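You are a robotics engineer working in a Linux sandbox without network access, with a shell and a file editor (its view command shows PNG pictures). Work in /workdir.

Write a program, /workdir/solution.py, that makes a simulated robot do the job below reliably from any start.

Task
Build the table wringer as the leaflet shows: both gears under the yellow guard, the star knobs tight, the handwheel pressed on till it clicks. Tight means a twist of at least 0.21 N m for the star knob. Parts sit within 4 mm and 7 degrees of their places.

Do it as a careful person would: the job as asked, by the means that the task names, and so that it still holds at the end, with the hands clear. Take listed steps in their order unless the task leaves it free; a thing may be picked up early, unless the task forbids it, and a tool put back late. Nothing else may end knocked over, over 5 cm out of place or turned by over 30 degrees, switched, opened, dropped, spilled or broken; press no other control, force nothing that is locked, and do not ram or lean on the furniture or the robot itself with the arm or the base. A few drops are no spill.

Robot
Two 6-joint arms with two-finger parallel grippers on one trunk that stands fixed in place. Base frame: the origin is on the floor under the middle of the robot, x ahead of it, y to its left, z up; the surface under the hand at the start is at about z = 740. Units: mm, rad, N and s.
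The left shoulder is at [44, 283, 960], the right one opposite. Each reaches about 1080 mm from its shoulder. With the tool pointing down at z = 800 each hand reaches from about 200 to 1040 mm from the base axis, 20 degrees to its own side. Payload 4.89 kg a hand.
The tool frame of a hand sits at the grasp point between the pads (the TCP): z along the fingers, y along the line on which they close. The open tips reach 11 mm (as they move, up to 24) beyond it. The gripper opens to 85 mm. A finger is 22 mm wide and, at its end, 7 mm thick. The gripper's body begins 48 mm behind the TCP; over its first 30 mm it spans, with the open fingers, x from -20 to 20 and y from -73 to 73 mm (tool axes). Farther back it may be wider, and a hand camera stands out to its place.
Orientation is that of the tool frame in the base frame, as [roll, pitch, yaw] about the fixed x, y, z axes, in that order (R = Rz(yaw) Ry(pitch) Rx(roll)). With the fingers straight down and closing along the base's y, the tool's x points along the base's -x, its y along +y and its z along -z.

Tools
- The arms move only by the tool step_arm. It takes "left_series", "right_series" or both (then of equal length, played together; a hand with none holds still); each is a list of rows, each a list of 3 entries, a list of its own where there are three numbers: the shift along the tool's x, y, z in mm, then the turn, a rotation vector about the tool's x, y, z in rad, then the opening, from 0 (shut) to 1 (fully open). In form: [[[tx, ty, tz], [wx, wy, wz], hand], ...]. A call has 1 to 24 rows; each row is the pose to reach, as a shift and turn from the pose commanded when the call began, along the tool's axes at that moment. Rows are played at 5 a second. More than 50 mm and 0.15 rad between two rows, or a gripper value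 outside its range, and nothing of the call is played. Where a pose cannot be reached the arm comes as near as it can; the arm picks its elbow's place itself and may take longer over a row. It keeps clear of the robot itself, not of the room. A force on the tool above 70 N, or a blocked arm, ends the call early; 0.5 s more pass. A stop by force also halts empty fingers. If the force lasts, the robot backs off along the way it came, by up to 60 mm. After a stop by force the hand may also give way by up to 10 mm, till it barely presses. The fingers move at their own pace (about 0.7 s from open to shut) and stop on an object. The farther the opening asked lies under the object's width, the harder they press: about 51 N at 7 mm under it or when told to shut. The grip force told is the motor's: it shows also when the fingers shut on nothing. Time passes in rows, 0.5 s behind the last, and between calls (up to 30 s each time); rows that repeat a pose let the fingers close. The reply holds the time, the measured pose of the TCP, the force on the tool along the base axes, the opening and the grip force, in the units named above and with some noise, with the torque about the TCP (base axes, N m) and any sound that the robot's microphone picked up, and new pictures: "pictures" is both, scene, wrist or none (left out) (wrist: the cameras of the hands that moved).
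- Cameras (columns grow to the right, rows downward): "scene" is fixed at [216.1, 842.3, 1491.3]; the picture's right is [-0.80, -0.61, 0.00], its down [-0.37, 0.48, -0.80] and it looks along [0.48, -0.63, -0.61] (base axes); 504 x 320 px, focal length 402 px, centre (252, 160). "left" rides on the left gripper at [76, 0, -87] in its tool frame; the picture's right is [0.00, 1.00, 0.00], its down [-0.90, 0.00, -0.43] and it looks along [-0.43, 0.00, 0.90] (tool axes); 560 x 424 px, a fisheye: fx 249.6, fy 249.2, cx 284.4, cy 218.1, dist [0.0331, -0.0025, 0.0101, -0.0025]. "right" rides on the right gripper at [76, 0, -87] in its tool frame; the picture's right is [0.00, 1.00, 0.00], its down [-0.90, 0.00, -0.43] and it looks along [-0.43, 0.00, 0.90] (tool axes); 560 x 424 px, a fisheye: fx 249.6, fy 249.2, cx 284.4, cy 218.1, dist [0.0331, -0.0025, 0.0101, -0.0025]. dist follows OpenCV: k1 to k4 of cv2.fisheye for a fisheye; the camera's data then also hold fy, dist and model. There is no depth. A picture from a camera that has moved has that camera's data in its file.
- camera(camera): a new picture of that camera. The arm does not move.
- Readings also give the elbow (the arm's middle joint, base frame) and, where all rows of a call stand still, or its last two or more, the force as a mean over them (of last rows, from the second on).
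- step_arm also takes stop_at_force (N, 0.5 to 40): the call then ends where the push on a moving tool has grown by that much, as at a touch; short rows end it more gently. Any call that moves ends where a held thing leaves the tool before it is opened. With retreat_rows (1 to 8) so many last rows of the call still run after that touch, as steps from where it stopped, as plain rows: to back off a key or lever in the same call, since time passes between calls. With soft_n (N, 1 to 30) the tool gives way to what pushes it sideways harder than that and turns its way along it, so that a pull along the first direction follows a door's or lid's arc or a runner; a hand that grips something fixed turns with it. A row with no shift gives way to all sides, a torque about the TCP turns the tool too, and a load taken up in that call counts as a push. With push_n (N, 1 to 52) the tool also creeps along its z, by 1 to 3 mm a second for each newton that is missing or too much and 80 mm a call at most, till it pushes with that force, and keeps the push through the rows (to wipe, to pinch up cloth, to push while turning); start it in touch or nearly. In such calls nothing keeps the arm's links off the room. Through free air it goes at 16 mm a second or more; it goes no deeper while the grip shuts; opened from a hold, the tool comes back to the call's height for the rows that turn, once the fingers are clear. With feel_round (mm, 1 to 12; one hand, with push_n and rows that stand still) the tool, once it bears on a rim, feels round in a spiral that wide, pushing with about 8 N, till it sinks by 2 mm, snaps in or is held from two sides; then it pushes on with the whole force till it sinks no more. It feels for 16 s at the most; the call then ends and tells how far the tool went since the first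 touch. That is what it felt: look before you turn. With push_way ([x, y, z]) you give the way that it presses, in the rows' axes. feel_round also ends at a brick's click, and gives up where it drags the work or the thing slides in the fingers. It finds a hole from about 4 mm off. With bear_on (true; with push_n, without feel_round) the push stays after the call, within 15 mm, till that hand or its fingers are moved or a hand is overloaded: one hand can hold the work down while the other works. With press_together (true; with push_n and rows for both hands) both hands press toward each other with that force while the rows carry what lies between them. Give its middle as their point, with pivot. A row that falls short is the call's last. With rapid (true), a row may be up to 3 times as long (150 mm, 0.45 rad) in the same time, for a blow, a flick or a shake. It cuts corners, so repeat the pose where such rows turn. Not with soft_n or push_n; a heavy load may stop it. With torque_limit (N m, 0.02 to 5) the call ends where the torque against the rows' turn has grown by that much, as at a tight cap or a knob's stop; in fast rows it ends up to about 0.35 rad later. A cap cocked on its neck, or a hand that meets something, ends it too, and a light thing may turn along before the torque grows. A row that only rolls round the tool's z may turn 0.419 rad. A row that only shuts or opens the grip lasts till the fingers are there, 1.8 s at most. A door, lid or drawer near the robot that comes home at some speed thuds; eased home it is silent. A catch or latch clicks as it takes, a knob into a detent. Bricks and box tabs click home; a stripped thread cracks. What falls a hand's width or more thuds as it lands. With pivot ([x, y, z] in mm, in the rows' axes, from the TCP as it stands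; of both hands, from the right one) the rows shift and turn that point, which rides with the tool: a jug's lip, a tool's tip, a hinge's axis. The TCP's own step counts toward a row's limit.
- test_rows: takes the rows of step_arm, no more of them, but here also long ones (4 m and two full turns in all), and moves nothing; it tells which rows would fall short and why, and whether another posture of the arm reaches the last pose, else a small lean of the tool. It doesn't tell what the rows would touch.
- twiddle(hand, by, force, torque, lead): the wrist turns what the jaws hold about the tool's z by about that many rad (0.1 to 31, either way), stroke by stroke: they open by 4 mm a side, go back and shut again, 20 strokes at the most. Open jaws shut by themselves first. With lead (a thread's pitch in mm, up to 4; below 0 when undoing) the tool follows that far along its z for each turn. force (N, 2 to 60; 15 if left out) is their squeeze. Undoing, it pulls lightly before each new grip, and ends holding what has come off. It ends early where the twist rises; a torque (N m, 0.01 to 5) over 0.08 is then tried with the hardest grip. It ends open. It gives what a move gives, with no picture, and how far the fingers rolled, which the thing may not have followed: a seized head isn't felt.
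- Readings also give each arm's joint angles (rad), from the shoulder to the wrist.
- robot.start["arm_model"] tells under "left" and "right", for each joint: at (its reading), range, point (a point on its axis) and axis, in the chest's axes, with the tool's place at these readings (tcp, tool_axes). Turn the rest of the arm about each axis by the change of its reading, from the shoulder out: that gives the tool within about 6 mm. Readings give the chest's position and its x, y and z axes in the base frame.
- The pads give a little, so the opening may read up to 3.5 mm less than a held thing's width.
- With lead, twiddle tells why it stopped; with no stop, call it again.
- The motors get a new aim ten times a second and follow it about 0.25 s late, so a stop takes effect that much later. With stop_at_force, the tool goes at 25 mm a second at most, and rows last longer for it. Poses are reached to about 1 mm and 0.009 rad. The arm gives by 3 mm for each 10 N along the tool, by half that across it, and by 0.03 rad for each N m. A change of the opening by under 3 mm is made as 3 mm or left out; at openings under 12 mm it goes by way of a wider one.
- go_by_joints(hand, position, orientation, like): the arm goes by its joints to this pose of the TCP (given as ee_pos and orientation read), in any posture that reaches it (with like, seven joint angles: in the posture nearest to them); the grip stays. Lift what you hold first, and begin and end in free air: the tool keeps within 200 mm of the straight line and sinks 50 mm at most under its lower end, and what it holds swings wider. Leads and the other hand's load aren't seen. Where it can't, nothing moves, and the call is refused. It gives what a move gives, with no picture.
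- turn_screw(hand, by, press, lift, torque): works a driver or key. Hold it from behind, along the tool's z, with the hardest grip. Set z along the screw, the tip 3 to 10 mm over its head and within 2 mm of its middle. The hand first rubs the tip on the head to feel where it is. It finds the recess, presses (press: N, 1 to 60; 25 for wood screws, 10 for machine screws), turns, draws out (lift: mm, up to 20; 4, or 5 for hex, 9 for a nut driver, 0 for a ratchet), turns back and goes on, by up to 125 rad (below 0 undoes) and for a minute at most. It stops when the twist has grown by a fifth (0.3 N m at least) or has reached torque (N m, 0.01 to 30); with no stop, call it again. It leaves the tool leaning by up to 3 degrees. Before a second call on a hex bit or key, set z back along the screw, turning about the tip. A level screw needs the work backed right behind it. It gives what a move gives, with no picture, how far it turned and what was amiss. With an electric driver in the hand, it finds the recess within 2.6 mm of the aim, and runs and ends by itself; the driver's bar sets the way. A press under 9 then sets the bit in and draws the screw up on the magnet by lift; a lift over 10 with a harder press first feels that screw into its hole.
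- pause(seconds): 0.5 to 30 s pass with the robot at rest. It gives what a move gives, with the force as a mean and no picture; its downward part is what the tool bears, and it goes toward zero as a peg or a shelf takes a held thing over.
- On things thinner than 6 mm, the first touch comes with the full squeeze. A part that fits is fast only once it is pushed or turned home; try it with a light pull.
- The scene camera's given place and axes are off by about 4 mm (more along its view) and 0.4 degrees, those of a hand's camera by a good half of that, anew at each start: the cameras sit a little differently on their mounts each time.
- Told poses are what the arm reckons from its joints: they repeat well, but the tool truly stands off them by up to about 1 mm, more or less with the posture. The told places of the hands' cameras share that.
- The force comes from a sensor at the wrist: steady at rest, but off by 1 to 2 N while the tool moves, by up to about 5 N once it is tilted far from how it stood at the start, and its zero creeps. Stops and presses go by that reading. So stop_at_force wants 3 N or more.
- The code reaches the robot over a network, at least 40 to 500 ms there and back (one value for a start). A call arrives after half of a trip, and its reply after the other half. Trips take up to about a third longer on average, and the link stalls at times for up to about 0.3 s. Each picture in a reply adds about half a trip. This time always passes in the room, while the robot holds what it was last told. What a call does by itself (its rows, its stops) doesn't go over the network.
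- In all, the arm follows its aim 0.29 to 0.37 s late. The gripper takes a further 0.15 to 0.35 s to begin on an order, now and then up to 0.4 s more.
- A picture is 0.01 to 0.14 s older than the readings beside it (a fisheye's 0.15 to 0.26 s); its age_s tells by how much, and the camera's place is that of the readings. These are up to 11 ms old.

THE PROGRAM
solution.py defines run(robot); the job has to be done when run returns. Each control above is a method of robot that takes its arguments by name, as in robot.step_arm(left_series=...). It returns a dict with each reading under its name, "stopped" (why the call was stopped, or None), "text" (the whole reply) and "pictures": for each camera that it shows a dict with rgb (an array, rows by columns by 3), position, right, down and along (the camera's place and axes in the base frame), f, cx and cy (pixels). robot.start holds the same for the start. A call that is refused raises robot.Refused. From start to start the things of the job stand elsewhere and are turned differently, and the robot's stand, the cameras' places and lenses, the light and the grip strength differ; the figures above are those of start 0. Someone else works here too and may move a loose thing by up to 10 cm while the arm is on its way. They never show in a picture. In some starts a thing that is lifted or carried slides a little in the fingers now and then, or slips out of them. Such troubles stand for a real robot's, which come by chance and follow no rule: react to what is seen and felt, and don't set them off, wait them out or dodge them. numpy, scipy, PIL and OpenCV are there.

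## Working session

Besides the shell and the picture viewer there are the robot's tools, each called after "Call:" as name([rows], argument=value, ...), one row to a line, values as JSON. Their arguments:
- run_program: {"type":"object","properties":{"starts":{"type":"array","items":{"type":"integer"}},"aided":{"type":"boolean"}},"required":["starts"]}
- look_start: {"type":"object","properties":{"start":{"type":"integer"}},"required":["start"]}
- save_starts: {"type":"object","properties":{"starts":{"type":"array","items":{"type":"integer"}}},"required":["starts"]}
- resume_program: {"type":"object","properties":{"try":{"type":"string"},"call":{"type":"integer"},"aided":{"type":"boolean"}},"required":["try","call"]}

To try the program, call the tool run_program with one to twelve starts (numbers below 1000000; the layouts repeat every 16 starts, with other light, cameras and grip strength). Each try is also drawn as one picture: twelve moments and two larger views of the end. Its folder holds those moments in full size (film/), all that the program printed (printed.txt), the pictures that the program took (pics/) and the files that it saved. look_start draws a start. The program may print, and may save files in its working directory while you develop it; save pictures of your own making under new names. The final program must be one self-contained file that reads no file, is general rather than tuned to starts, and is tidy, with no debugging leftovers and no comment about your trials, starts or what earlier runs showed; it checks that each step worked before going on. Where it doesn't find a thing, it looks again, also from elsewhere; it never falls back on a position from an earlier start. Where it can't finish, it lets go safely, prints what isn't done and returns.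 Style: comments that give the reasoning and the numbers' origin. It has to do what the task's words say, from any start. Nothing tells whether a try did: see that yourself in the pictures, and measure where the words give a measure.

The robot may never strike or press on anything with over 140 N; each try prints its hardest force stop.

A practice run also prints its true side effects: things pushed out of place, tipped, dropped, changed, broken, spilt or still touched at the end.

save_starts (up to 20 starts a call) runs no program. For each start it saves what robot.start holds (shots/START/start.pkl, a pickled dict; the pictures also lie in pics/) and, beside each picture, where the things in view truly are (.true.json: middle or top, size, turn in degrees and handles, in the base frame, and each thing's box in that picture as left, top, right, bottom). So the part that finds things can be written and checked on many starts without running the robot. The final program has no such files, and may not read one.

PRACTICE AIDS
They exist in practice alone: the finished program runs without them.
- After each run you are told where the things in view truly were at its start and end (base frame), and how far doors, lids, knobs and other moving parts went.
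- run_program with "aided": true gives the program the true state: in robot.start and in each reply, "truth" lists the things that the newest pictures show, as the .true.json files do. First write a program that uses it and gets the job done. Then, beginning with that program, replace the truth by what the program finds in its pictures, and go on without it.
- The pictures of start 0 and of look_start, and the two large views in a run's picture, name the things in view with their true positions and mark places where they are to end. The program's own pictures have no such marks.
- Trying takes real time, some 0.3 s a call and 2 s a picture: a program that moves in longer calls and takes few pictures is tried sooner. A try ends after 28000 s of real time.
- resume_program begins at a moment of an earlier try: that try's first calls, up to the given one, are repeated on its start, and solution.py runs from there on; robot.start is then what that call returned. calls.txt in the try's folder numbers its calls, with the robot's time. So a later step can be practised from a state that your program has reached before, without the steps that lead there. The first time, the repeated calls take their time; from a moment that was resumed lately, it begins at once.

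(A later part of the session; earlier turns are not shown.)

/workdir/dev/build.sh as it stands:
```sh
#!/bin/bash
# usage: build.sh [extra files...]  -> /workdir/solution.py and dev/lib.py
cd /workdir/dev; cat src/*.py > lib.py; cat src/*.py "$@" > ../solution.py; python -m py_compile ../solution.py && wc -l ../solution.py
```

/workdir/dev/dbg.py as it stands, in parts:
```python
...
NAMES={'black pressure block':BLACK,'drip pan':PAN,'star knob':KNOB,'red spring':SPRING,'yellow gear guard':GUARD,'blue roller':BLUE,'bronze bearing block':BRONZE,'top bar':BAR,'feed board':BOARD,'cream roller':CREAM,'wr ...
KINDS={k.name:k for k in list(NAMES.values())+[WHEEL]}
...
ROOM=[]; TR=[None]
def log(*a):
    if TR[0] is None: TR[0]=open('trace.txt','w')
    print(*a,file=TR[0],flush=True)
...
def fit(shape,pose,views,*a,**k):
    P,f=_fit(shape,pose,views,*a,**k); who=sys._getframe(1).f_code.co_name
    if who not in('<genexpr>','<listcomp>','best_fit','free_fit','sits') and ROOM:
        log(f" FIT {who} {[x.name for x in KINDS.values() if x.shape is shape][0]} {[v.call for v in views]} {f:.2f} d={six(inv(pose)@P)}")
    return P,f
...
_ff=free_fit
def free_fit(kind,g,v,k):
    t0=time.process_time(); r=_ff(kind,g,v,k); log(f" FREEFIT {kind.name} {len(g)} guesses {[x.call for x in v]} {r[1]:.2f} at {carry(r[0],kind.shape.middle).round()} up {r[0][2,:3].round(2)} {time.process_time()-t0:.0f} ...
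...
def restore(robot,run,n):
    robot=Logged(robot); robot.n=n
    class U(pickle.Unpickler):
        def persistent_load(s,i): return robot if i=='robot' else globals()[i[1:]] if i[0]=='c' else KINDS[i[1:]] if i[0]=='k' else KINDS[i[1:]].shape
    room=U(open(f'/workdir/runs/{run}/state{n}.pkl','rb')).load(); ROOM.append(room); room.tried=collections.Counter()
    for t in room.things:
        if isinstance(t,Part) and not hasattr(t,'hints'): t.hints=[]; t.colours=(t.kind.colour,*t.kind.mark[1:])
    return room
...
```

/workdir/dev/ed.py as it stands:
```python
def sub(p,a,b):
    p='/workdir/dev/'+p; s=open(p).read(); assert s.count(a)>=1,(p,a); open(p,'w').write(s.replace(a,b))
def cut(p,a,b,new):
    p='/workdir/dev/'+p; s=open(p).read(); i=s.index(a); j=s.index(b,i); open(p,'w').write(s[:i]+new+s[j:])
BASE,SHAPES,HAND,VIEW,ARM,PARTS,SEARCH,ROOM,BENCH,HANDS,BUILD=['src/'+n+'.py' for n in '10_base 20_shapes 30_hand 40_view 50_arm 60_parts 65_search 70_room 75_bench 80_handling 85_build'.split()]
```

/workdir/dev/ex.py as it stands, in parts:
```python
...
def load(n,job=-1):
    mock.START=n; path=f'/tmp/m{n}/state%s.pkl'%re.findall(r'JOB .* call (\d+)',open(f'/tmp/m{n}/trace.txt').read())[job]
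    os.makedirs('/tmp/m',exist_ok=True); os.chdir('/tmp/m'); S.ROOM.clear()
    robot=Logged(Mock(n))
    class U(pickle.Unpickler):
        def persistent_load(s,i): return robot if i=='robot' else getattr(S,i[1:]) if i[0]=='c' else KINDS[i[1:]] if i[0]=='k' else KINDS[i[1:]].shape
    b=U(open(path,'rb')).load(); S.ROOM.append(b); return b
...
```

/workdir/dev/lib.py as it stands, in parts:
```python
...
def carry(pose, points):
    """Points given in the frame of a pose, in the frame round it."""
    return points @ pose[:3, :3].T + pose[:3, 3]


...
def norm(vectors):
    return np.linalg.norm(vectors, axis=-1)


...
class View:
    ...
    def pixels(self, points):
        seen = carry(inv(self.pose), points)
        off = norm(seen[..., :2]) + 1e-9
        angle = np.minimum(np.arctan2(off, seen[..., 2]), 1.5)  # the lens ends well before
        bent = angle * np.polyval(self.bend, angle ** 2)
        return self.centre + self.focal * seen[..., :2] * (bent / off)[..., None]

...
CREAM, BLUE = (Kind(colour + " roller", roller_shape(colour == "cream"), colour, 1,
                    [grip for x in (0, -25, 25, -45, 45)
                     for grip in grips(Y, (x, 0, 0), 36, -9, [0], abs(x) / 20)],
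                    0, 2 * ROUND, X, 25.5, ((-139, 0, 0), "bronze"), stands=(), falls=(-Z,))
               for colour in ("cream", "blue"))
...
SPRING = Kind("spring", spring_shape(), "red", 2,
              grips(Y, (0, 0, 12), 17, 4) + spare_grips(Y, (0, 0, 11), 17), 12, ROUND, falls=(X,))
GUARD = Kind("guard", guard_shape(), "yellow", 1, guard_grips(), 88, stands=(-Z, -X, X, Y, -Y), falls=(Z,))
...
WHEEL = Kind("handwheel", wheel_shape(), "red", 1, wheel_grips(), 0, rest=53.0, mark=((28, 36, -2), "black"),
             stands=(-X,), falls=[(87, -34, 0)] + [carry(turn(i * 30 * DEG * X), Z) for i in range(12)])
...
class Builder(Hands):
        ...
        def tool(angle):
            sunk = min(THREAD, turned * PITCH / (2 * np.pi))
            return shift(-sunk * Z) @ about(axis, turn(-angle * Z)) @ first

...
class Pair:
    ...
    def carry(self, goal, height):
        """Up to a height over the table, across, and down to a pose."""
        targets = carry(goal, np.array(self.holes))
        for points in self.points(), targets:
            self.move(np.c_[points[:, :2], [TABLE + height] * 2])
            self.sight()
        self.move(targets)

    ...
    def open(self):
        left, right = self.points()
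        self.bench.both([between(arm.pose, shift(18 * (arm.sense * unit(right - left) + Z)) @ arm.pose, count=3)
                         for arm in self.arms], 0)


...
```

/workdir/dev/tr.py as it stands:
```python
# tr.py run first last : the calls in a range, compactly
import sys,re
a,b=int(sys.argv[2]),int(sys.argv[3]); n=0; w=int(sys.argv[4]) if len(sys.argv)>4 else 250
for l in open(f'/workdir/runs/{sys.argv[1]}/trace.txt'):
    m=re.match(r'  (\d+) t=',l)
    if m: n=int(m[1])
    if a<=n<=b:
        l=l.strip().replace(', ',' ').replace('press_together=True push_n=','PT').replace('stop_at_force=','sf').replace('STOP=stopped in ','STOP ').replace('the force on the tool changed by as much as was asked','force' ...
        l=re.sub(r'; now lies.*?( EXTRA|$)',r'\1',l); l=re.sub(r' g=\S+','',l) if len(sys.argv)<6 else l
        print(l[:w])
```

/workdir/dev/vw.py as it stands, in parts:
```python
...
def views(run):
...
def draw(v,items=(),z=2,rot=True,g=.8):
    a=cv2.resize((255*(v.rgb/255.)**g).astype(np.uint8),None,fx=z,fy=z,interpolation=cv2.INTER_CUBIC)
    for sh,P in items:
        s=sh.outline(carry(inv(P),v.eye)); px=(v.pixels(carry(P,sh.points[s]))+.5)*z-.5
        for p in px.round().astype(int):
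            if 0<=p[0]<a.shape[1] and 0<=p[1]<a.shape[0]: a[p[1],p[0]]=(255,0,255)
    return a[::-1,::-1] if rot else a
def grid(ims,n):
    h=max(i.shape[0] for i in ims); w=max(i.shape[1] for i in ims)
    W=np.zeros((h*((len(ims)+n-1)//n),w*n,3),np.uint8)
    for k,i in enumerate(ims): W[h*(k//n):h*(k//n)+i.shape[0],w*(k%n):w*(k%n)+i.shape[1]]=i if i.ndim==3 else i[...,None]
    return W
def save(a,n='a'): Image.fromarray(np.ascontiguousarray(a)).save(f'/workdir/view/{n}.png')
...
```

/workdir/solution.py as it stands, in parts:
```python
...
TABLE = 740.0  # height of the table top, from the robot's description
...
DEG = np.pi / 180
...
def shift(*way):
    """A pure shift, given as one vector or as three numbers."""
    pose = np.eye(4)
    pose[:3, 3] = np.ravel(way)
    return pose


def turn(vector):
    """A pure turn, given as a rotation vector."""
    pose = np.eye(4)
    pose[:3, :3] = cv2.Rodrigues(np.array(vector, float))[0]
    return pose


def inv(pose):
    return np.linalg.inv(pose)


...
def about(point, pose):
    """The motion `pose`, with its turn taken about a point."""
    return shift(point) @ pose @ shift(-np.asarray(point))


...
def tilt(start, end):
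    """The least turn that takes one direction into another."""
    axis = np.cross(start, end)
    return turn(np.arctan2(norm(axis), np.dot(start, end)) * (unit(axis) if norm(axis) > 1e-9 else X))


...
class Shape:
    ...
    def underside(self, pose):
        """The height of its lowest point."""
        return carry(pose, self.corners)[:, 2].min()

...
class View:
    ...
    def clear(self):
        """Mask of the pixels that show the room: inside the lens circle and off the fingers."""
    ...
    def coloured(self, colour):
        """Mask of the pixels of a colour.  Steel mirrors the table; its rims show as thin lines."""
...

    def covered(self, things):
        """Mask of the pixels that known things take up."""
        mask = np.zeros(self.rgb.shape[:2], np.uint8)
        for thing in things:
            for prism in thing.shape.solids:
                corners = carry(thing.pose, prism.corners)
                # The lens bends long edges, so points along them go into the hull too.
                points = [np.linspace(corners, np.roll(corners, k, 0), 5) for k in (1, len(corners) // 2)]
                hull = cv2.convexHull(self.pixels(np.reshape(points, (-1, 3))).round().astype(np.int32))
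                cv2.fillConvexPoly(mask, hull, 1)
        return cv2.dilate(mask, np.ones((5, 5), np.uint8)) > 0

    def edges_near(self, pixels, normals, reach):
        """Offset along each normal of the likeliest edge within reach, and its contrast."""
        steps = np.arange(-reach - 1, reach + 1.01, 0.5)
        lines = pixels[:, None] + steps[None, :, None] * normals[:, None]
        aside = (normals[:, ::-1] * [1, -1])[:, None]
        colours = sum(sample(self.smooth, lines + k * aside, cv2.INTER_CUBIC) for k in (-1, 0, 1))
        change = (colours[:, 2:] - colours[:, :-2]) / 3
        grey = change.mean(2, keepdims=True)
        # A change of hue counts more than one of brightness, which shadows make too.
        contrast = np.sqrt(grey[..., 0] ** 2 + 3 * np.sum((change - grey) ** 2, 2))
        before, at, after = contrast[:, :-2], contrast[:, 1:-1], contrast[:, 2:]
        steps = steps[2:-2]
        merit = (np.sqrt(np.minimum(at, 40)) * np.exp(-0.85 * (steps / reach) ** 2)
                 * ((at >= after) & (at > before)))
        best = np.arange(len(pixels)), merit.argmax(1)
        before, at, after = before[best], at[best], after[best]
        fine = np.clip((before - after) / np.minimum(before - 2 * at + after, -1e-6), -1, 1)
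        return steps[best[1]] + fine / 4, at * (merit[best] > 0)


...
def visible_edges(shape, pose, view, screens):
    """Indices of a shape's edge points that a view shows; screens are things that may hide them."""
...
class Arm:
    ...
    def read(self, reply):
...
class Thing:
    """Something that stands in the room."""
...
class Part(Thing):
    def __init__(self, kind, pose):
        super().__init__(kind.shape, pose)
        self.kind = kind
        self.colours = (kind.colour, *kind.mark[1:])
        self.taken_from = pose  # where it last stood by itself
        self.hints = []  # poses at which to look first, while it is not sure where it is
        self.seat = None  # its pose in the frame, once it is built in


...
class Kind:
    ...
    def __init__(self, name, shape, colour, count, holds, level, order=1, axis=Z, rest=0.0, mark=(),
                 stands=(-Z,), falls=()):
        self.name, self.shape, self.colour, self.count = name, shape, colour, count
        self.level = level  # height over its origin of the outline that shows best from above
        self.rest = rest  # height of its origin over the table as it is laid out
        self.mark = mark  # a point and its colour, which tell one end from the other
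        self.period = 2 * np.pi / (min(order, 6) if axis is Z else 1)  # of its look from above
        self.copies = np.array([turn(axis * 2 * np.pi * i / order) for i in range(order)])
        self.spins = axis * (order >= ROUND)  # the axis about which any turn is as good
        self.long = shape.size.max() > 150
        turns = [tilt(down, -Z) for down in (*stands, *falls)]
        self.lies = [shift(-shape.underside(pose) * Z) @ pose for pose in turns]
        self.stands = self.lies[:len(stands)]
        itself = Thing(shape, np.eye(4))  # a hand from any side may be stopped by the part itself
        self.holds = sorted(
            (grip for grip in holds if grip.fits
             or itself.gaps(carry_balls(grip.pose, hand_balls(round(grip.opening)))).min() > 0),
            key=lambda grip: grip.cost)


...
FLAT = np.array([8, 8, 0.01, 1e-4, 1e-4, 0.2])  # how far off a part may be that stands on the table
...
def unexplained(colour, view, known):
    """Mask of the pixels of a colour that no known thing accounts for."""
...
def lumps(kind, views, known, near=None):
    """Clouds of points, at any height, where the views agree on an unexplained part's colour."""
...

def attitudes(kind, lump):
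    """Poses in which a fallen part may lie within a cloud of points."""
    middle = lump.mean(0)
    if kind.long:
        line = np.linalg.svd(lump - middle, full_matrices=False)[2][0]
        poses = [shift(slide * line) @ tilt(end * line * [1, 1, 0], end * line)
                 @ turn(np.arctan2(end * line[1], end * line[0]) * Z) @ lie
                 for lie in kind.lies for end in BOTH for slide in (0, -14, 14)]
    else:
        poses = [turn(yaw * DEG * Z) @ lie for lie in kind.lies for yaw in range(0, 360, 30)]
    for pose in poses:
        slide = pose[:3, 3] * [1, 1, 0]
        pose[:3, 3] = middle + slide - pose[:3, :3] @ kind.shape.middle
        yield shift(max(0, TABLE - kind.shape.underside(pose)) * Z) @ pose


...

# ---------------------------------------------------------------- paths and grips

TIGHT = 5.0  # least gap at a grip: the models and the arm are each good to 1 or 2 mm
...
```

```bash
cd /workdir/dev; python tr.py 032_start53 339 376 230; python vw.py 032_start53 | cut -c1-600
```

```text
340 t=723.5 travel<take l7 p=[1009.4 270.7 832.4] f=[-1.5 -0.6 0.6] o=29.1
FIT take spring [341] 0.81 d=[-0.1 2.6 -0.0 0.0 0.0 0.0]
342 t=724.9 take<take l2 p=[1020.2 270.4 794.4] f=[-1.5 -1.1 0.6] o=29.1
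343 t=726.6 take<take l2 sf10 p=[1029.1 267.9 771.0] f=[-1.9 -0.5 -0.2] o=29.1
344 t=728.2 grip<take l1 p=[1029.1 267.9 770.9] f=[-1.6 -0.4 0.0] o=18.0
345 t=729.6 take<take l2 p=[1028.9 267.8 810.3] f=[-1.3 -0.9 -1.4] o=18.0
346 t=733.2 travel<bring_over l14 p=[890.1 -16.4 954.9] f=[-1.0 -0.2 -0.8] o=18.0
FIT sight_load spring [347] 0.35 d=[0.0 -0.1 0.3 0.0 0.0 -0.0]
LOAD moved [-8.8 5.1 7.2 15.2 26.3 -0.0]
FIT measure frame [347] 0.68 d=[0.1 0.9 0.1 0.0 0.0 -0.2]
348 t=735.6 slide_in<enter l6 p=[885.8 -16.5 946.8] f=[-2.4 -2.0 -0.2] o=18.0
349 t=736.6 slide_in<enter l1 p=[887.4 -16.3 939.6] f=[-2.6 -2.2 0.3] o=18.0
350 t=739.0 slide_in<enter l5 sf10 p=[884.1 -17.3 906.1] f=[-5.8 -1.9 0.2] o=17.1 STOP row 5 (left hand): force
351 t=741.8 push<slide_in l2 push_n=10 feel_round=4 p=[881.0 -16.6 899.0] f=[-2.3 -2.2 1.8] o=17.1 STOP row 2 (left hand): it sank and bears again or is held from two sides; is now the measured one EXTRA={'the left tool went since
352 t=743.2 slide_in<enter l1 sf10 p=[880.8 -16.7 898.7] f=[-2.2 -1.8 2.7] o=17.1 STOP row 1 (left hand): force
353 t=752.1 push<slide_in l2 push_n=10 feel_round=4 p=[878.7 -17.1 898.2] f=[-1.8 -2.3 2.0] o=17.1 STOP row 2 (left hand): it sank and bears again or is held from two sides; is now the measured one EXTRA={'the left tool went since
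354 t=753.9 slide_in<enter l5 p=[878.7 -17.0 945.8] f=[-2.2 -2.0 -0.8] o=17.1
SLIDE spring False [-6.3 2.7 55.0 -1.6 -2.1 1.7]
355 t=754.9 enter<insert l1 p=[878.6 -17.0 945.8] f=[-2.3 -2.2 -1.2] o=17.1
356 t=755.9 travel<bring_over l1 p=[886.2 -16.9 945.8] f=[-3.0 -1.6 -1.4] o=17.1
FIT sight_load spring [357] 0.45 d=[0.0 0.0 0.7 -0.0 -0.0 -0.0]
LOAD moved [6.0 -3.5 7.1 -14.4 -24.9 -0.0]
FIT measure frame [357] 0.76 d=[-1.0 -0.2 0.2 -0.0 0.0 0.1]
358 t=758.2 slide_in<enter l6 p=[889.3 -15.4 945.4] f=[-1.3 -0.9 -0.8] o=17.1
359 t=759.1 slide_in<enter l1 p=[889.4 -15.5 939.1] f=[-1.3 -0.9 -0.2] o=17.1
360 t=761.6 slide_in<enter l6 sf10 p=[888.7 -15.5 909.6] f=[-0.9 -0.9 0.2] o=17.1 STOP row 6 (left hand): force
361 t=779.1 push<slide_in l2 push_n=10 feel_round=4 p=[886.8 -10.7 905.0] f=[10.6 -6.2 5.6] o=17.1 EXTRA={'the left tool went since the first touch': [-1.1 5.0 -3.0]}
362 t=780.4 slide_in<enter l2 sf10 p=[886.7 -10.4 904.9] f=[-1.1 -1.2 0.5] o=17.1 STOP row 2 (left hand): force
363 t=797.4 push<slide_in l2 push_n=10 feel_round=4 p=[886.1 -9.9 904.2] f=[-5.3 0.2 2.9] o=17.1 STOP row 2 (left hand): it sank and bears again or is held from two sides; is now the measured one EXTRA={'the left tool went since t
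364 t=799.1 slide_in<enter l5 p=[887.3 -9.6 944.2] f=[-1.4 -0.4 -0.9] o=17.1
SLIDE spring False [2.5 6.1 54.4 -2.4 -1.9 8.8]
365 t=800.1 enter<insert l1 p=[887.2 -9.6 944.2] f=[-1.4 -0.4 -1.0] o=17.1
366 t=801.2 travel<bring_over l2 p=[888.9 -15.1 945.1] f=[-1.6 -0.9 -0.8] o=17.1
FIT sight_load spring [367] 0.41 d=[-0.3 0.2 -0.8 -0.0 -0.0 0.0]
FIT measure frame [367] 0.69 d=[0.9 0.1 0.0 -0.0 -0.0 -0.1]
368 t=802.6 slide_in<enter l1 p=[888.1 -16.9 944.2] f=[-1.4 -0.4 -0.4] o=17.1
369 t=803.6 slide_in<enter l1 p=[888.7 -15.7 936.8] f=[-1.5 -0.9 -0.4] o=17.1
370 t=806.1 slide_in<enter l5 sf10 p=[888.3 -16.1 906.9] f=[-1.6 -0.2 1.3] o=17.1 STOP row 5 (left hand): force
371 t=811.0 push<slide_in l2 push_n=10 feel_round=4 p=[886.9 -14.4 906.3] f=[-1.0 -1.0 1.0] o=17.1 STOP row 2 (left hand): it sank and bears again or is held from two sides; is now the measured one EXTRA={'the left tool went since
372 t=812.6 slide_in<enter l4 p=[886.7 -14.3 943.1] f=[-1.1 -1.1 -0.8] o=17.1
SLIDE spring False [-0.2 2.4 54.7 -0.8 -1.3 1.8]
373 t=813.5 enter<insert l1 p=[886.6 -14.3 943.2] f=[-1.1 -0.8 -0.8] o=17.1
TROUBLE the spring does not go in
374 t=816.9 travel<free_hands l12 p=[1028.7 268.3 799.1] f=[-1.3 -0.5 -0.5] o=17.1
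375 t=818.0 lower<free_hands l2 p=[1028.4 268.0 771.9] f=[-1.8 -0.9 -1.2] o=17.1
376 t=819.2 lower<free_hands l4 sf5 p=[1029.5 267.7 770.5] f=[-1.9 -0.2 0.2] o=17.1 STOP row 3 (left hand): force
[3, 5, 8, 10, 13, 15, 17, 19, 21, 23, 26, 28, 30, 32, 34, 36, 38, 41, 43, 49, 56, 62, 69, 75, 81, 87, 93, 99, 107, 108, 115, 116, 119, 120, 126, 127, 130, 136, 144, 146, 152, 158, 160, 167, 176, 179, 185, 198, 200, 206, 213, 215, 221, 228, 231, 239, 241, 244, 246, 249, 251, 254, 256, 258, 262, 264, 266, 269, 272, 274, 278, 281, 283, 285, 287, 290, 292, 294, 296, 298, 301, 304, 306, 308, 310, 312, 318, 324, 327, 333, 339, 341, 347, 357, 367, 381, 383, 386, 388, 391, 393, 395, 402, 409, 411, 414, 416, 419, 421, 424, 426, 429, 431, 434, 436, 439, 441, 444, 446]
```

```bash
cd /workdir/dev; cat > t.py <<'E'
from vw import *
V={v.call:v for v in views('032_start53')}
ims=[]
for c in (333,347,357,367):
    v=V[c]; P=v.tool@v.log['in_hand']
    a=draw(v,[(SPRING.shape,P)],5,rot=False); px=(v.pixels(carry(P,SPRING.shape.middle)[None])[0]*5).astype(int)
    ims.append(a[max(0,px[1]-220):px[1]+220,px[0]-220:px[0]+220][::-1,::-1])
    for t in v.log['truth']:
        if 'spring' in t['name']: print(c,t['centre'],t['tilt'],carry(P,SPRING.shape.middle).round(1))
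save(grid(ims,4))
E
python t.py
```

```text
333 [1037.0, 266.0, 750.0] 0 [903.7 214.6 934.2]
333 [904.0, 215.0, 936.0] 0 [903.7 214.6 934.2]
347 [898.0, -17.0, 934.0] 0 [896.7 -16.6 933.7]
347 [904.0, 213.0, 879.0] 2 [896.7 -16.6 933.7]
357 [905.0, -17.0, 935.0] 70 [895.2 -17.2 933.3]
357 [902.0, 214.0, 879.0] 3 [895.2 -17.2 933.3]
367 [900.0, -15.0, 928.0] 52 [895.6 -15.4 933.8]
367 [902.0, 214.0, 878.0] 4 [895.6 -15.4 933.8]
```

View /workdir/view/a.png

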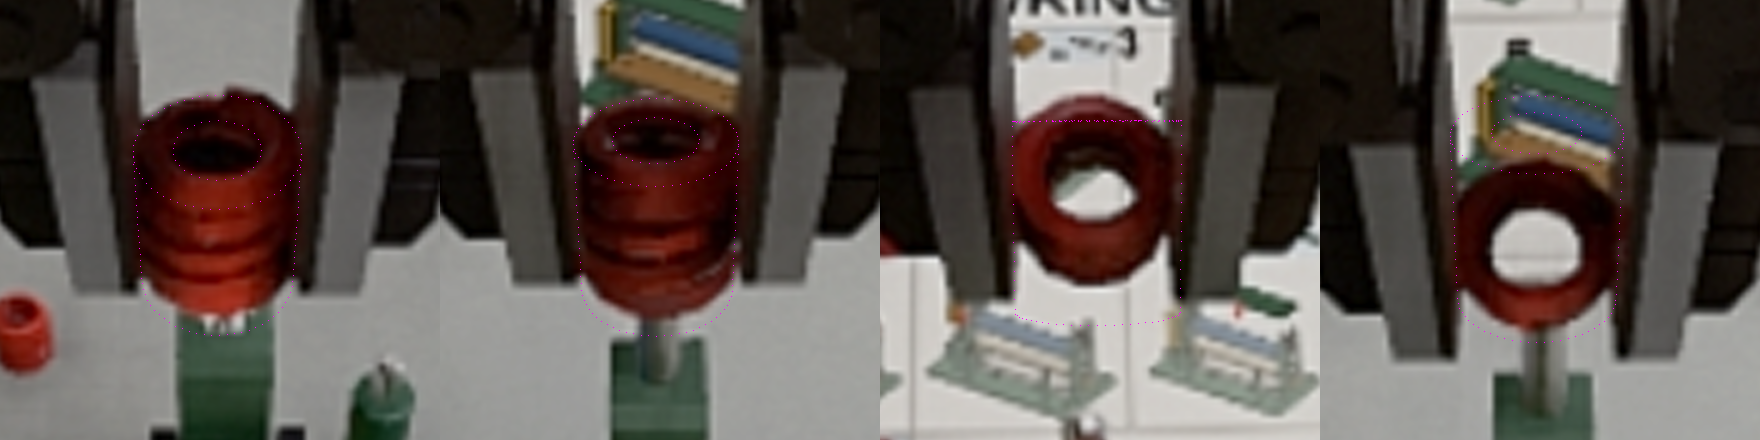

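```bash
cd /workdir/dev; cat > t.py <<'E'
from vw import *
import os
for run in sorted(os.listdir('/workdir/runs')):
    if not run[:3] in ('026','027','028','029','030','031','032') or not os.path.exists(f'/workdir/runs/{run}/views.pkl'): continue
    L=pickle.load(open(f'/workdir/runs/{run}/views.pkl','rb'))
    n=0
    for l in L:
        if l['load'] and l['truth']:
            k=KINDS[l['load']]; P=l['tool']@l['in_hand']; m=carry(P,k.shape.middle)
            T=[t for t in l['truth'] if NAMES.get(t['name'],WHEEL if t['name']=='red handwheel' else None) is k]
            if not T: continue
            t=min(T,key=lambda t:norm(t['centre']-m)); d=(t['centre']-m)@l['tool'][:3,:3]; tl=np.degrees(np.arccos(np.clip(P[2,2],-1,1))); n+=1
            if k in (CREAM,BLUE,WHEEL): tl=t['tilt']
            if norm(d)>2.6 or abs(tl-t['tilt'])>3: print(run,l['call'],k.name,'d tool',d.round(1),'dz %.1f'%(t['centre']-m)[2],'tilt %.0f'%tl,t['tilt'],'lean %.0f'%np.degrees(np.arccos(-l['tool'][2,2])))
    print(run,n,'loaded views')
E
python t.py; python - <<'E'
import pickle
L=pickle.load(open('/workdir/runs/032_start53/views.pkl','rb')); print(L[60]['truth'][:3])
E
```

```text
026_start2 0 loaded views
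027_start2 0 loaded views
[{'name': 'wringer frame', 'centre': [901.0, 114.0, 827.0], 'size': [300.0, 160.0, 175.0], 'yaw': -92.0, 'tilt': 0, 'foot_top_z': [740.0, 915.0]}, {'name': 'drip pan', 'centre': [901.0, 98.0, 762.0], 'size': [190.0, 56.0, 16.0], 'yaw': 88.0, 'tilt': 0, 'foot_top_z': [754.0, 770.0]}, {'name': 'bronze bearing block', 'centre': [904.0, 213.0, 786.0], 'size': [24.0, 36.0, 20.0], 'yaw': 89.0, 'tilt': 0, 'foot_top_z': [776.0, 796.0]}]Traceback (most recent call last):
  File "/workdir/dev/t.py", line 8, in <module>
    if l['load'] and l['truth']:
                     ~^^^^^^^^^
KeyError: 'truth'
```

```bash
cd /workdir/dev; sed -i "s/if l\['load'\] and l\['truth'\]:/if l['load'] and l.get('truth'):/" t.py; python t.py
```

```text
026_start2 0 loaded views
027_start2 0 loaded views
028_start0 0 loaded views
028_start13 0 loaded views
028_start2 0 loaded views
028_start5 0 loaded views
029_start2 0 loaded views
030_start33 16 loaded views
030_start35 16 loaded views
030_start36 76 bronze block d tool [-2.6 -0.   0.9] dz -0.0 tilt 0 0 lean 20
030_start36 16 loaded views
030_start37 7 loaded views
030_start38 143 blue roller d tool [1.3 0.6 3.6] dz -3.5 tilt 89 89 lean 7
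030_start38 222 guard d tool [ 3.  -0.1  7.3] dz -7.9 tilt 0 1 lean 20
030_start38 237 top bar d tool [0.7 0.3 7.5] dz -7.3 tilt 0 2 lean 20
030_start38 400 feed board d tool [ 1.8 -0.1  6. ] dz -6.2 tilt 0 0 lean 10
030_start38 501 handwheel d tool [ 4.2 -0.   7.5] dz -8.0 tilt 90 90 lean 50
030_start38 18 loaded views
030_start39 114 cream roller d tool [ 1.2 -0.1  4.2] dz -3.8 tilt 89 89 lean 22
030_start39 231 spring d tool [ 5.8  0.1 -9.3] dz 7.0 tilt 0 39 lean 19
030_start39 239 spring d tool [ 12.1   0.5 -13.9] dz 10.1 tilt 0 42 lean 16
030_start39 19 loaded views
030_start40 5 loaded views
030_start41 17 loaded views
031_start42 89 bronze block d tool [-4.3  0.1 -6.8] dz -0.3 tilt 90 89 lean 60
031_start42 223 spring d tool [ 0.9 -0.5 -2.6] dz 2.8 tilt 0 1 lean 20
031_start42 266 star knob d tool [ 3.9 -0.7 -5. ] dz 6.3 tilt 0 178 lean 30
031_start42 311 guard d tool [-0.8 -0.6 -0.7] dz 1.1 tilt 0 179 lean 50
031_start42 503 star knob d tool [ 3.3 -0.9 -5.7] dz 6.5 tilt 0 178 lean 40
031_start42 517 star knob d tool [-3.4 -0.4 -0.3] dz 0.3 tilt 0 180 lean 0
031_start42 8 loaded views
031_start43 81 bronze block d tool [ 0.4  0.6 -0.9] dz 0.9 tilt 180 175 lean 0
031_start43 604 bronze block d tool [-3.7 -0.1 -6.1] dz -0.2 tilt 90 86 lean 60
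031_start43 618 bronze block d tool [-6.   0.6  6.9] dz -9.1 tilt 0 178 lean 40
031_start43 819 spring d tool [-1.3  0.3  0.8] dz -0.3 tilt 0 180 lean 20
031_start43 849 spring d tool [ 1.  -0.2 -1.9] dz 1.5 tilt 1 178 lean 20
031_start43 13 loaded views
032_start34 258 spring d tool [ 2.5  0.5 -2.2] dz 3.3 tilt 0 2 lean 60
032_start34 303 top bar d tool [ 1.4 -0.1  8. ] dz -8.1 tilt 0 4 lean 10
032_start34 16 loaded views
032_start49 211 spring d tool [ 0.3 -0.   5.9] dz -5.9 tilt 0 1 lean 10
032_start49 221 spring d tool [-1.1 -0.2  3.4] dz -3.1 tilt 0 1 lean 10
032_start49 414 feed board d tool [ 3.  -0.1  3.9] dz -4.8 tilt 0 3 lean 20
032_start49 19 loaded views
032_start53 87 spring d tool [-2.8 -0.2  1.3] dz 0.2 tilt 0 1 lean 30
032_start53 357 spring d tool [-7.5  0.6  6.4] dz 1.7 tilt 0 70 lean 50
032_start53 367 spring d tool [-1.9  0.6  7. ] dz -5.8 tilt 0 52 lean 21
032_start53 17 loaded views
032_start56 116 bronze block d tool [-2.6  0.1 -8.8] dz 2.1 tilt 90 93 lean 60
032_start56 3 loaded views
```

```bash
cd /workdir/runs; for r in 028* 029* 030* 032*; do grep -B1 -E "^TROUBLE.*(slipped|missed|not where|fell)" $r/trace.txt | grep -v '^--' | cut -c1-190 | sed "s/^/$r /"; done
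```

```text
028_start0   221 t=421.2 slide_in<enter l4 stop_at_force=10 p=[837.7, 26.8, 934.7] f=[0.4, -0.9, 1.2] o=47.6 g=0.0 STOP=stopped in row 3 (left hand): the held thing left the tool; the commanded pose is
028_start0 TROUBLE the top bar slipped out of the hand
028_start2   65 t=150.8 take<take l4 p=[1002.7, 185.3, 824.0] f=[0.0, 2.7, -0.3] o=34.7 g=0.0
028_start2 TROUBLE the fingers missed the bronze block
028_start2   147 t=311.7 take<take l3 p=[652.4, -10.4, 820.2] f=[0.2, 0.1, 0.0] o=28.0 g=0.1 STOP=stopped in row 3 (left hand): the held thing left the tool; the commanded pose is now the measured one
028_start2 TROUBLE the blue roller slipped out of the hand
028_start2   214 t=439.7 travel<bring_over r14 p=[750.8, 72.1, 895.3] f=[-1.0, 0.0, 0.0] o=9.9 g=0.1 STOP=stopped in row 7 (right hand): the held thing left the tool; the commanded pose is now the meas
028_start2 TROUBLE the spring slipped out of the hand
028_start2   435 t=911.4 move<carry l10 r10 press_together=True push_n=12 p=[913.2, 153.1, 964.8] f=[-0.4, 0.4, 2.4] o=0.0 g=48.1 p=[900.6, -61.7, 966.1] f=[-0.5, -1.4, 0.6] o=0.0 g=45.7
028_start2 TROUBLE the feed board fell from between the hands
030_start33   61 t=137.0 take<take l4 p=[846.3, 605.9, 831.8] f=[0.1, -0.3, -0.6] o=34.8 g=0.1
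030_start33 TROUBLE the fingers missed the bronze block
030_start37   161 t=319.0 travel<bring_over l20 p=[941.5, 359.2, 954.6] f=[-0.1, 0.0, -0.5] o=48.0 g=0.1 STOP=stopped in row 9 (left hand): the held thing left the tool; the commanded pose is now the me
030_start37 TROUBLE the drip pan slipped out of the hand
030_start38   477 t=976.8 travel<bring_over r9 p=[823.9, -121.3, 837.8] f=[-0.8, 2.2, 0.8] o=14.0 g=6.7
030_start38 TROUBLE the handwheel slipped out of the hand
030_start39   182 t=444.3 travel<bring_over r15 p=[773.6, 55.1, 896.1] f=[-0.2, 0.6, -0.8] o=7.9 g=0.1 STOP=stopped in row 7 (right hand): the held thing left the tool; the commanded pose is now the mea
030_start39 TROUBLE the spring slipped out of the hand
032_start34   79 t=197.1 take<take l4 p=[774.4, 238.4, 832.3] f=[-0.3, -1.2, -0.3] o=35.2 g=0.1
032_start34 TROUBLE the fingers missed the bronze block
032_start34   212 t=518.3 travel<bring_over seconds=1 
032_start34 TROUBLE the spring slipped out of the hand
032_start53   236 t=486.9 take<take r4 p=[748.7, -443.1, 836.4] f=[-1.1, 0.5, -0.5] o=34.8 g=0.2
032_start53 TROUBLE the fingers missed the black block
032_start56   74 t=186.2 take<take l4 p=[749.1, 444.4, 832.6] f=[0.0, 0.8, -0.9] o=34.7 g=0.1
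032_start56 TROUBLE the fingers missed the bronze block
032_start56   127 t=312.0 take<take l4 p=[656.7, 426.3, 811.4] f=[-2.0, 1.8, -1.8] o=47.1 g=0.1
032_start56 TROUBLE the fingers missed the bronze block
```

```bash
cd /workdir/dev; cp -r src src_v032; cat > e.py <<'E'
from ed import *
cut(VIEW,'    def covered(self, things):','    def edges_near','''    def covered(self, things, margin=2):
        """Mask of the pixels that things take up, and of so many more round them."""
        mask = np.zeros(self.rgb.shape[:2], np.uint8)
        for thing in things:
            for prism in thing.shape.solids:
                corners = carry(thing.pose, prism.corners)
                # The lens bends long edges, so points along them go into the hull too.
                points = [np.linspace(corners, np.roll(corners, k, 0), 5) for k in (1, len(corners) // 2)]
                hull = cv2.convexHull(self.pixels(np.reshape(points, (-1, 3))).round().astype(np.int32))
                cv2.fillConvexPoly(mask, hull, 1)
        return cv2.dilate(mask, np.ones((2 * margin + 1,) * 2, np.uint8)) > 0

''')
cut(SEARCH,'def attitudes(kind, lump):','\n# ---------------------------------------------------------------- paths' if False else 'def free_fit','''def judge(kind, views, known):
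    """A function that rates the result of a fit from 0 to 1, by edges and by colour alike.

    The colour counts as far as there is more of it just inside the outline than just outside.
    """
    if kind.colour == "steel":
        return lambda result: result[1]
    masks = []
    for view in views:
        own = np.any([unexplained(colour, view, known) for colour in kind.colours], 0)
        masks.append((view, own, (view.clear > 0) & (own | ~view.coloured(kind.colour))))

    def merit(result):
        pose, found = result
        inside, outside = [[0]], [[0]]
        for view, own, telling in masks:
            edges = view.pixels(carry(pose, kind.shape.points[visible_edges(kind.shape, pose, view, known)]))
            band = np.zeros(own.shape, np.uint8)
            band[tuple(edges.round().astype(int).T[::-1])] = 1
            band = (cv2.dilate(band, np.ones((9, 9), np.uint8)) > 0) & telling
            part = view.covered([Thing(kind.shape, pose)], 0)
            inside.append(own[band & part])
            outside.append(own[band & ~part])
        return (found + np.concatenate(inside).mean() - np.concatenate(outside).mean()) / 2

    return merit


def attitudes(kind, lie, lump):
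    """Poses in which a fallen part may lie, on one of its sides, within a cloud of points."""
    middle = lump.mean(0)
    if kind.long:
        line = np.linalg.svd(lump - middle, full_matrices=False)[2][0]
        poses = [shift(slide * line) @ tilt(end * line * [1, 1, 0], end * line)
                 @ turn(np.arctan2(end * line[1], end * line[0]) * Z) @ lie
                 for end in BOTH for slide in (0, -14, 14)]
    else:
        poses = [turn(yaw * DEG * Z) @ lie for yaw in range(0, 360, 30)]
    for pose in poses:
        slide = pose[:3, 3] * [1, 1, 0]
        pose[:3, 3] = middle + slide - pose[:3, :3] @ kind.shape.middle
        yield shift(max(0, TABLE - kind.shape.underside(pose)) * Z) @ pose


def floors(point, known):
    """Heights of the table and of the tops of known things under a point."""
    tops = [TABLE]
    for thing in known:
        for prism in thing.shape.solids:
            top = carry(thing.pose, prism.corners)[:, 2].max()
            if top < point[2] and thing.gaps(np.array([[*point[:2], top, 0]]))[0] < 1:
                tops.append(top)
    return {TABLE, max(tops)}


def clearance(shape, pose, known):
    """The gap between a shape and what is nearest to it; below 0 as far as it reaches into that."""
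    points = carry(pose, shape.points)
    gaps = [points[:, 2].min() - TABLE]
    for thing in known:
        local = carry(inv(thing.pose), points)
        gaps += [(local @ prism.normals.T - prism.offsets).max(1).min() for prism in thing.shape.solids]
    return min(gaps)


''')
s=open('/workdir/dev/'+SEARCH).read()
s=s[:s.index('def free_fit')]+'''def free_fit(kind, clouds, hints, views, known):
    """Fits a part that may lie anyhow, within clouds of points or as hinted; gives pose and merit."""
    shape, doubt = kind.shape, [6, 6, 5, 0.06, 0.06, 0.3]
    groups = [[hint] for hint in hints] + [attitudes(kind, lie, cloud) for cloud in clouds for lie in kind.lies]
    merit, options = judge(kind, views, known), [(None, 0)]
    for guesses in groups:
        rough = sorted((fit(shape, guess, views, doubt, (8, 5, 3, 2), known) for guess in guesses),
                       key=merit, reverse=True)
        for pose, _ in rough[:2]:
            pose, found = fit(shape, pose, views, doubt, (5, 4, 3, 2, 1.5), known)
            results = [((pose, found), 0.06)]  # most parts come to rest on one of their sides
            up = max((lie[2, :3] for lie in kind.lies), key=lambda up: up @ pose[2, :3])
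            middle = carry(pose, shape.middle)
            level = about(middle, tilt(pose[:3, :3] @ up, Z)) @ pose
            results += [(fit(shape, shift((floor - shape.underside(level)) * Z) @ level, views, FLAT,
                             (5, 3, 2, 1.5), known), 0) for floor in floors(middle, known)]
            for result, price in results:  # nothing floats, and nothing lies in something else
                options.append((result[0], merit(result) - price
                                - max(0, abs(clearance(shape, result[0], known)) - 2.5) / 25))
    return max(options, key=lambda option: option[1])
'''
open('/workdir/dev/'+SEARCH,'w').write(s)
sub(PARTS,"        self.colours = (kind.colour, *kind.mark[1:])\n","        self.colours = kind.colours\n")
sub(PARTS,"        self.mark = mark  # a point and its colour, which tell one end from the other\n","        self.mark = mark  # a point and its colour, which tell one end from the other\n        self.colours = (colour, *mark[1:])\n")
E
python e.py
cat > ev.py <<'E'
# offline evaluation of free_fit on the logged close views
from vw import *
import solution as S, re, os, time
def stands(run):
    n=sorted(int(f[5:-4]) for f in os.listdir(f'/workdir/runs/{run}') if f.startswith('state'))[1]
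    class R: start={}; Refused=None
    b=restore(R,run,n); S.ROOM.clear()
    return [t for t in b.things if not isinstance(t,Part)]
def cases(run):
    V={v.call:v for v in views(run)}; st=stands(run)
    for l in open(f'/workdir/runs/{run}/trace.txt'):
        m=re.match(r' FREEFIT (.*) \d+ guesses \[(.*?)\] (\S+) at \[(.*?)\]',l)
        if m and m[2]:
            vs=[V[int(c)] for c in m[2].split(',')]; k=KINDS[m[1]]; place=np.array(m[4].split(),float)
            known=[Part(KINDS[n],P) for n,P in vs[-1].log['things']]+st
            T=[t for v in vs for t in v.log['truth'] or [] if NAMES.get(t['name'],WHEEL if t['name']=='red handwheel' else None) is k]
            yield k,vs,place,known,T,float(m[3])
if __name__=='__main__':
  for run in sys.argv[1:]:
    for k,vs,place,known,T,old in cases(run):
        t0=time.time(); near=[t for t in known if norm(t.middle-place)<350]
        clouds=list(itertools.islice(lumps(k,vs,known,place),2))
        P,m=S._ff(k,clouds,[],vs,near)
        if P is None: print(run,k.name,[v.call for v in vs],'none'); continue
        mid=carry(P,k.shape.middle); t=min(T,key=lambda t:norm(t['centre']-mid),default=None)
        f=fit(k.shape,P,vs,[.01]*3+[1e-4]*3,(1.5,),near)[1]
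        print(run[4:],k.name,[v.call for v in vs],'old %.2f merit %.2f found %.2f'%(old,m,f),mid.round(),'tilt %.0f'%np.degrees(np.arccos(np.clip(P[2,2],-1,1))),'|',*( [(mid-t['centre']).round(1),t['tilt']] if t and norm(mid-t['centre'])<60 else ['FALSE']),'%.0fs'%(time.time()-t0),flush=True)
E
./build.sh dbg.py; (OMP_NUM_THREADS=1 python ev.py 031_start42 032_start56 032_start34 > /tmp/e1.txt 2>&1 &  OMP_NUM_THREADS=1 python ev.py 031_start43 032_start53 > /tmp/e2.txt 2>&1; wait); cat /tmp/e1.txt /tmp/e2.txt
```

```text
2358 ../solution.py
start42 bronze block [67, 69, 71] old 0.79 merit 0.81 found 0.77 [752. 513. 750.] tilt 0 | [-1.1  0.1 -0. ] 0 3s
start42 star knob [73, 75, 79] old 0.74 merit 0.66 found 0.74 [646. 292. 749.] tilt 0 | [-0.7  0.   0.3] 0 4s
start42 bronze block [109, 111, 114] old 0.42 merit 0.30 found 0.31 [1091.  -55.  757.] tilt 69 | FALSE 7s
start42 bronze block [116, 118, 120] old 0.79 merit 0.81 found 0.78 [772. 512. 750.] tilt 0 | [-0.2  0.1 -0. ] 0 3s
start42 black block [157, 159] old 0.36 merit 0.31 found 0.37 [1092. -100.  754.] tilt 0 | FALSE 11s
start42 black block [162, 164] old 0.63 merit 0.36 found 0.38 [1116.   85.  754.] tilt 180 | FALSE 12s
start42 spring [209, 211, 214] old 0.82 merit 0.75 found 0.82 [763. 201. 747.] tilt 2 | [-0.4  0.6 -2.8] 0 2s
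start42 star knob [252, 254, 257] old 0.77 merit 0.70 found 0.68 [765. 174. 749.] tilt 180 | FALSE 5s
start42 guard [295, 297, 301] old 0.81 merit 0.75 found 0.81 [830. 263. 761.] tilt 76 | [ 0.5  0.2 -1. ] 103 13s
start42 bronze block [341, 344, 346] old 0.81 merit 0.82 found 0.82 [775.  96. 750.] tilt 0 | [-0.1  0.1 -0. ] 0 11s
start42 black block [383, 385] old 0.37 merit 0.28 found 0.34 [1093.  -91.  758.] tilt 90 | FALSE 12s
start42 black block [388, 390, 393] old 0.58 merit 0.36 found 0.34 [664.  71. 758.] tilt 90 | FALSE 20s
start42 spring [438, 440, 443] old 0.76 merit 0.70 found 0.77 [723.  98. 748.] tilt 90 | [ 0.6 -0.  -0.5] 90 2s
start42 star knob [488, 491, 494] old 0.77 merit 0.65 found 0.66 [751. 100. 749.] tilt 180 | [-0.3 -0.2  0.4] 180 8s
start56 bronze block [87, 89, 91] old 0.71 merit 0.76 found 0.68 [827. 505. 750.] tilt 0 | [-0.8 -0.2 -0. ] 0 4s
start56 bronze block [140, 142, 144] old 0.55 merit 0.63 found 0.55 [713. 484. 756.] tilt 58 | [-4.4 -4.7  4.5] 123 3s
start56 bronze block [147, 149] old 0.35 merit 0.34 found 0.18 [1111. -235.  752.] tilt 90 | FALSE 5s
start56 bronze block [169] old 0.59 merit 0.46 found 0.30 [1107. -257.  752.] tilt 90 | FALSE 3s
start34 bronze block [91, 94] old 0.50 merit 0.26 found 0.40 [1131.  -18.  758.] tilt 90 | FALSE 5s
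start34 bronze block [97, 99] old 0.41 merit 0.34 found 0.38 [1125. -199.  756.] tilt 170 | FALSE 4s
start34 bronze block [102, 104, 107] old 0.69 merit 0.76 found 0.69 [840. 219. 750.] tilt 0 | [-0.3 -0.4 -0. ] 0 6s
start34 spring [227, 229, 232] old 0.77 merit 0.73 found 0.68 [693. 181. 748.] tilt 90 | [ 0.1  0.3 -0.5] 90 3s
start43 bronze block [67, 69, 72] old 0.69 merit 0.75 found 0.62 [812. 166. 750.] tilt 180 | [-0.  -0.1 -0. ] 180 6s
start43 black block [147, 149, 152] old 0.13 merit 0.21 found 0.18 [562. -79. 754.] tilt 145 | FALSE 17s
start43 black block [155, 157, 161] old 0.53 merit 0.61 found 0.54 [ 757. -413.  758.] tilt 90 | [ 0.  -0.9 -0.3] 90 7s
start43 black block [165, 167, 171] old 0.31 merit 0.37 found 0.37 [ 912. -293.  762.] tilt 145 | FALSE 12s
start43 black block [191, 193, 195] old 0.18 merit 0.07 found 0.15 [ 867. -658.  754.] tilt 145 | FALSE 9s
start43 black block [197, 199, 202] old 0.21 merit 0.16 found 0.22 [ 556. -244.  758.] tilt 56 | FALSE 12s
start43 black block [205, 207, 210] old 0.45 merit 0.33 found 0.32 [ 942. -285.  766.] tilt 56 | FALSE 13s
start43 spring [248, 250, 254] old 0.80 merit 0.77 found 0.78 [864. 230. 762.] tilt 5 | [ 0.2 -0.2 -1.6] 0 2s
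start43 star knob [291, 294, 296] old 0.12 merit 0.09 found 0.15 [ 863. -646.  757.] tilt 90 | FALSE 4s
start43 star knob [298, 300, 303] old 0.22 merit 0.08 found 0.15 [554.  40. 757.] tilt 90 | FALSE 6s
start43 star knob [305, 307, 309] old 0.65 merit 0.57 found 0.58 [801. 470. 749.] tilt 0 | [-1.2  1.1  0.3] 0 6s
start43 guard [346, 349, 352] old 0.37 merit 0.37 found 0.23 [714.  57. 766.] tilt 90 | [ 14.4  -3.7 -13. ] 82 15s
start43 guard [354, 357, 360] old 0.32 merit 0.26 found 0.26 [715.  61. 766.] tilt 90 | [ 15.3   0.2 -13. ] 82 14s
start43 guard [362, 364, 367] old 0.43 merit 0.28 found 0.29 [718.  35. 766.] tilt 90 | [ 17.9 -25.7 -13. ] 82 14s
start43 guard [387, 390] old 0.41 merit 0.21 found 0.40 [1140.  -87.  785.] tilt 180 | FALSE 7s
start43 guard [392, 395, 398] old 0.41 merit 0.16 found 0.27 [717.  89. 766.] tilt 90 | [ 17.1  28.1 -13. ] 82 15s
start43 guard [411, 414, 417] old 0.34 merit 0.39 found 0.26 [715.  65. 766.] tilt 90 | [ 15.2   3.7 -13. ] 82 15s
start43 guard [419, 421, 424] old 0.40 merit 0.25 found 0.24 [716.  34. 766.] tilt 90 | [ 16.2 -27.  -13. ] 82 14s
start43 guard [427, 429, 432] old 0.36 merit 0.29 found 0.31 [717.  44. 766.] tilt 90 | [ 17.3 -17.5 -13. ] 82 14s
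start43 guard [453, 455, 458] old 0.34 merit 0.40 found 0.27 [711.  62. 766.] tilt 90 | [ 11.1   0.5 -13. ] 82 14s
start43 guard [460, 463] old 0.39 merit 0.18 found 0.30 [1102.  -54.  784.] tilt 180 | FALSE 7s
start43 guard [476, 479, 482] old 0.41 merit 0.39 found 0.24 [713.  60. 766.] tilt 90 | [ 13.   -1.5 -13. ] 82 15s
start43 guard [484, 487, 490] old 0.44 merit 0.39 found 0.28 [714.  62. 766.] tilt 90 | [ 14.3   0.7 -13. ] 82 15s
start43 guard [492, 494, 497] old 0.28 merit 0.28 found 0.30 [717.  38. 766.] tilt 90 | [ 17.4 -22.5 -13. ] 82 14s
start43 guard [517, 520] old 0.42 merit 0.18 found 0.32 [1098.  -57.  785.] tilt 0 | FALSE 7s
start43 guard [523, 526] old 0.40 merit 0.20 found 0.37 [1148.  -13.  784.] tilt 180 | FALSE 7s
start43 bronze block [550, 553, 556] old 0.27 merit 0.25 found 0.17 [717.  59. 762.] tilt 90 | FALSE 11s
start43 bronze block [559, 561, 564] old 0.38 merit 0.34 found 0.20 [1098. -109.  752.] tilt 90 | FALSE 7s
start43 bronze block [566, 568, 570] old 0.54 merit 0.76 found 0.71 [742. 529. 762.] tilt 0 | [-1.3 -0.5 -0. ] 0 4s
start43 bronze block [590, 592, 594] old 0.70 merit 0.73 found 0.68 [742. 530. 762.] tilt 0 | [-0.7 -0.3 -0. ] 0 4s
start43 bronze block [639, 641, 643] old 0.79 merit 0.81 found 0.79 [646. 588. 752.] tilt 90 | [-0.7 -0.7 -0. ] 90 3s
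start43 black block [692, 694, 697] old 0.57 merit 0.70 found 0.57 [ 791. -127.  753.] tilt 58 | [-0.3  0.2 -0.5] 57 12s
start43 black block [721, 723, 726] old 0.22 merit 0.16 found 0.18 [561. -60. 754.] tilt 180 | FALSE 14s
start43 black block [729, 732, 734] old 0.18 merit 0.06 found 0.12 [ 875. -641.  753.] tilt 58 | FALSE 10s
start43 black block [736, 738, 741] old 0.25 merit 0.58 found 0.56 [858. -76. 757.] tilt 69 | [ 0.4 -0.2 -1.5] 75 22s
start43 black block [760, 762] old 0.48 merit 0.26 found 0.33 [1099.  -84.  752.] tilt 130 | FALSE 12s
start43 black block [764, 766, 770] old 0.28 merit 0.17 found 0.15 [ 549. -396.  758.] tilt 90 | FALSE 12s
start43 spring [806, 808, 810] old 0.75 merit 0.75 found 0.73 [ 827. -122.  750.] tilt 0 | [-0.7 -1.  -0.3] 180 3s
start43 spring [837, 839, 841] old 0.93 merit 0.83 found 0.93 [ 868. -160.  748.] tilt 1 | [ 0.1 -0.2 -1.9] 180 2s
start43 star knob [879, 881, 883] old 0.78 merit 0.73 found 0.78 [740. 311. 749.] tilt 0 | FALSE 10s
start43 spring [886, 888, 890] old 0.75 merit 0.77 found 0.75 [ 870. -151.  750.] tilt 0 | FALSE 3s
start53 spring [249, 251, 254] old 0.86 merit 0.81 found 0.86 [960. 455. 748.] tilt 0 | [ 0.5 -1.  -1.9] 0 2s
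start53 black block [256, 258, 262] old 0.21 merit 0.13 found 0.18 [588. 335. 758.] tilt 90 | FALSE 14s
start53 black block [264, 266, 269] old 0.24 merit 0.10 found 0.14 [ 554. -121.  754.] tilt 180 | FALSE 13s
start53 black block [272, 274, 278] old 0.30 merit 0.73 found 0.73 [ 722. -511.  754.] tilt 0 | [0.4 0.2 0.3] 0 7s
start53 black block [298, 301, 304] old 0.27 merit 0.15 found 0.18 [ 612. -121.  758.] tilt 90 | FALSE 14s
start53 black block [306, 308, 310] old 0.74 merit 0.73 found 0.74 [ 723. -510.  754.] tilt 0 | [1.1 0.8 0.2] 0 6s
start53 spring [391, 393] old 0.69 merit 0.74 found 0.69 [1031.  270.  749.] tilt 90 | [-0.8 -0.2 -0.5] 90 2s
```

```bash
cd /workdir/dev; cat > t.py <<'E'
from ev import *
ims=[]
for run,first in (('031_start42',295),('031_start43',346),('032_start56',140)):
    for k,vs,place,known,T,old in cases(run):
        if vs[0].call==first:
            near=[t for t in known if norm(t.middle-place)<350]
            clouds=list(itertools.islice(lumps(k,vs,known,place),2)); print([c.mean(0).round() for c in clouds],T[-1])
            P,m=S._ff(k,clouds,[],vs,near); z=3 if k is GUARD else 6
            for v in vs:
                a=draw(v,[(k.shape,P)],z,rot=False); px=(v.pixels(carry(P,k.shape.middle)[None])[0]*z).astype(int)
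                ims.append(a[max(0,px[1]-220):px[1]+220,max(0,px[0]-260):px[0]+260][::-1,::-1])
save(grid(ims,3))
E
python t.py
```

```text
[array([830., 267., 762.]), array([883., 276., 746.])] {'name': 'yellow gear guard', 'centre': [829.0, 263.0, 762.0], 'size': [24.0, 52.0, 89.0], 'yaw': 110.0, 'tilt': 103, 'foot_top_z': [740.0, 784.0]}
[array([714.,  57., 767.]), array([708.,  79., 805.])] {'name': 'yellow gear guard', 'centre': [700.0, 61.0, 779.0], 'size': [24.0, 52.0, 89.0], 'yaw': -166.0, 'tilt': 82, 'foot_top_z': [746.0, 812.0]}
[array([714., 487., 755.])] {'name': 'bronze bearing block', 'centre': [901.0, 142.0, 786.0], 'size': [24.0, 36.0, 20.0], 'yaw': -88.0, 'tilt': 0, 'foot_top_z': [776.0, 796.0]}
```

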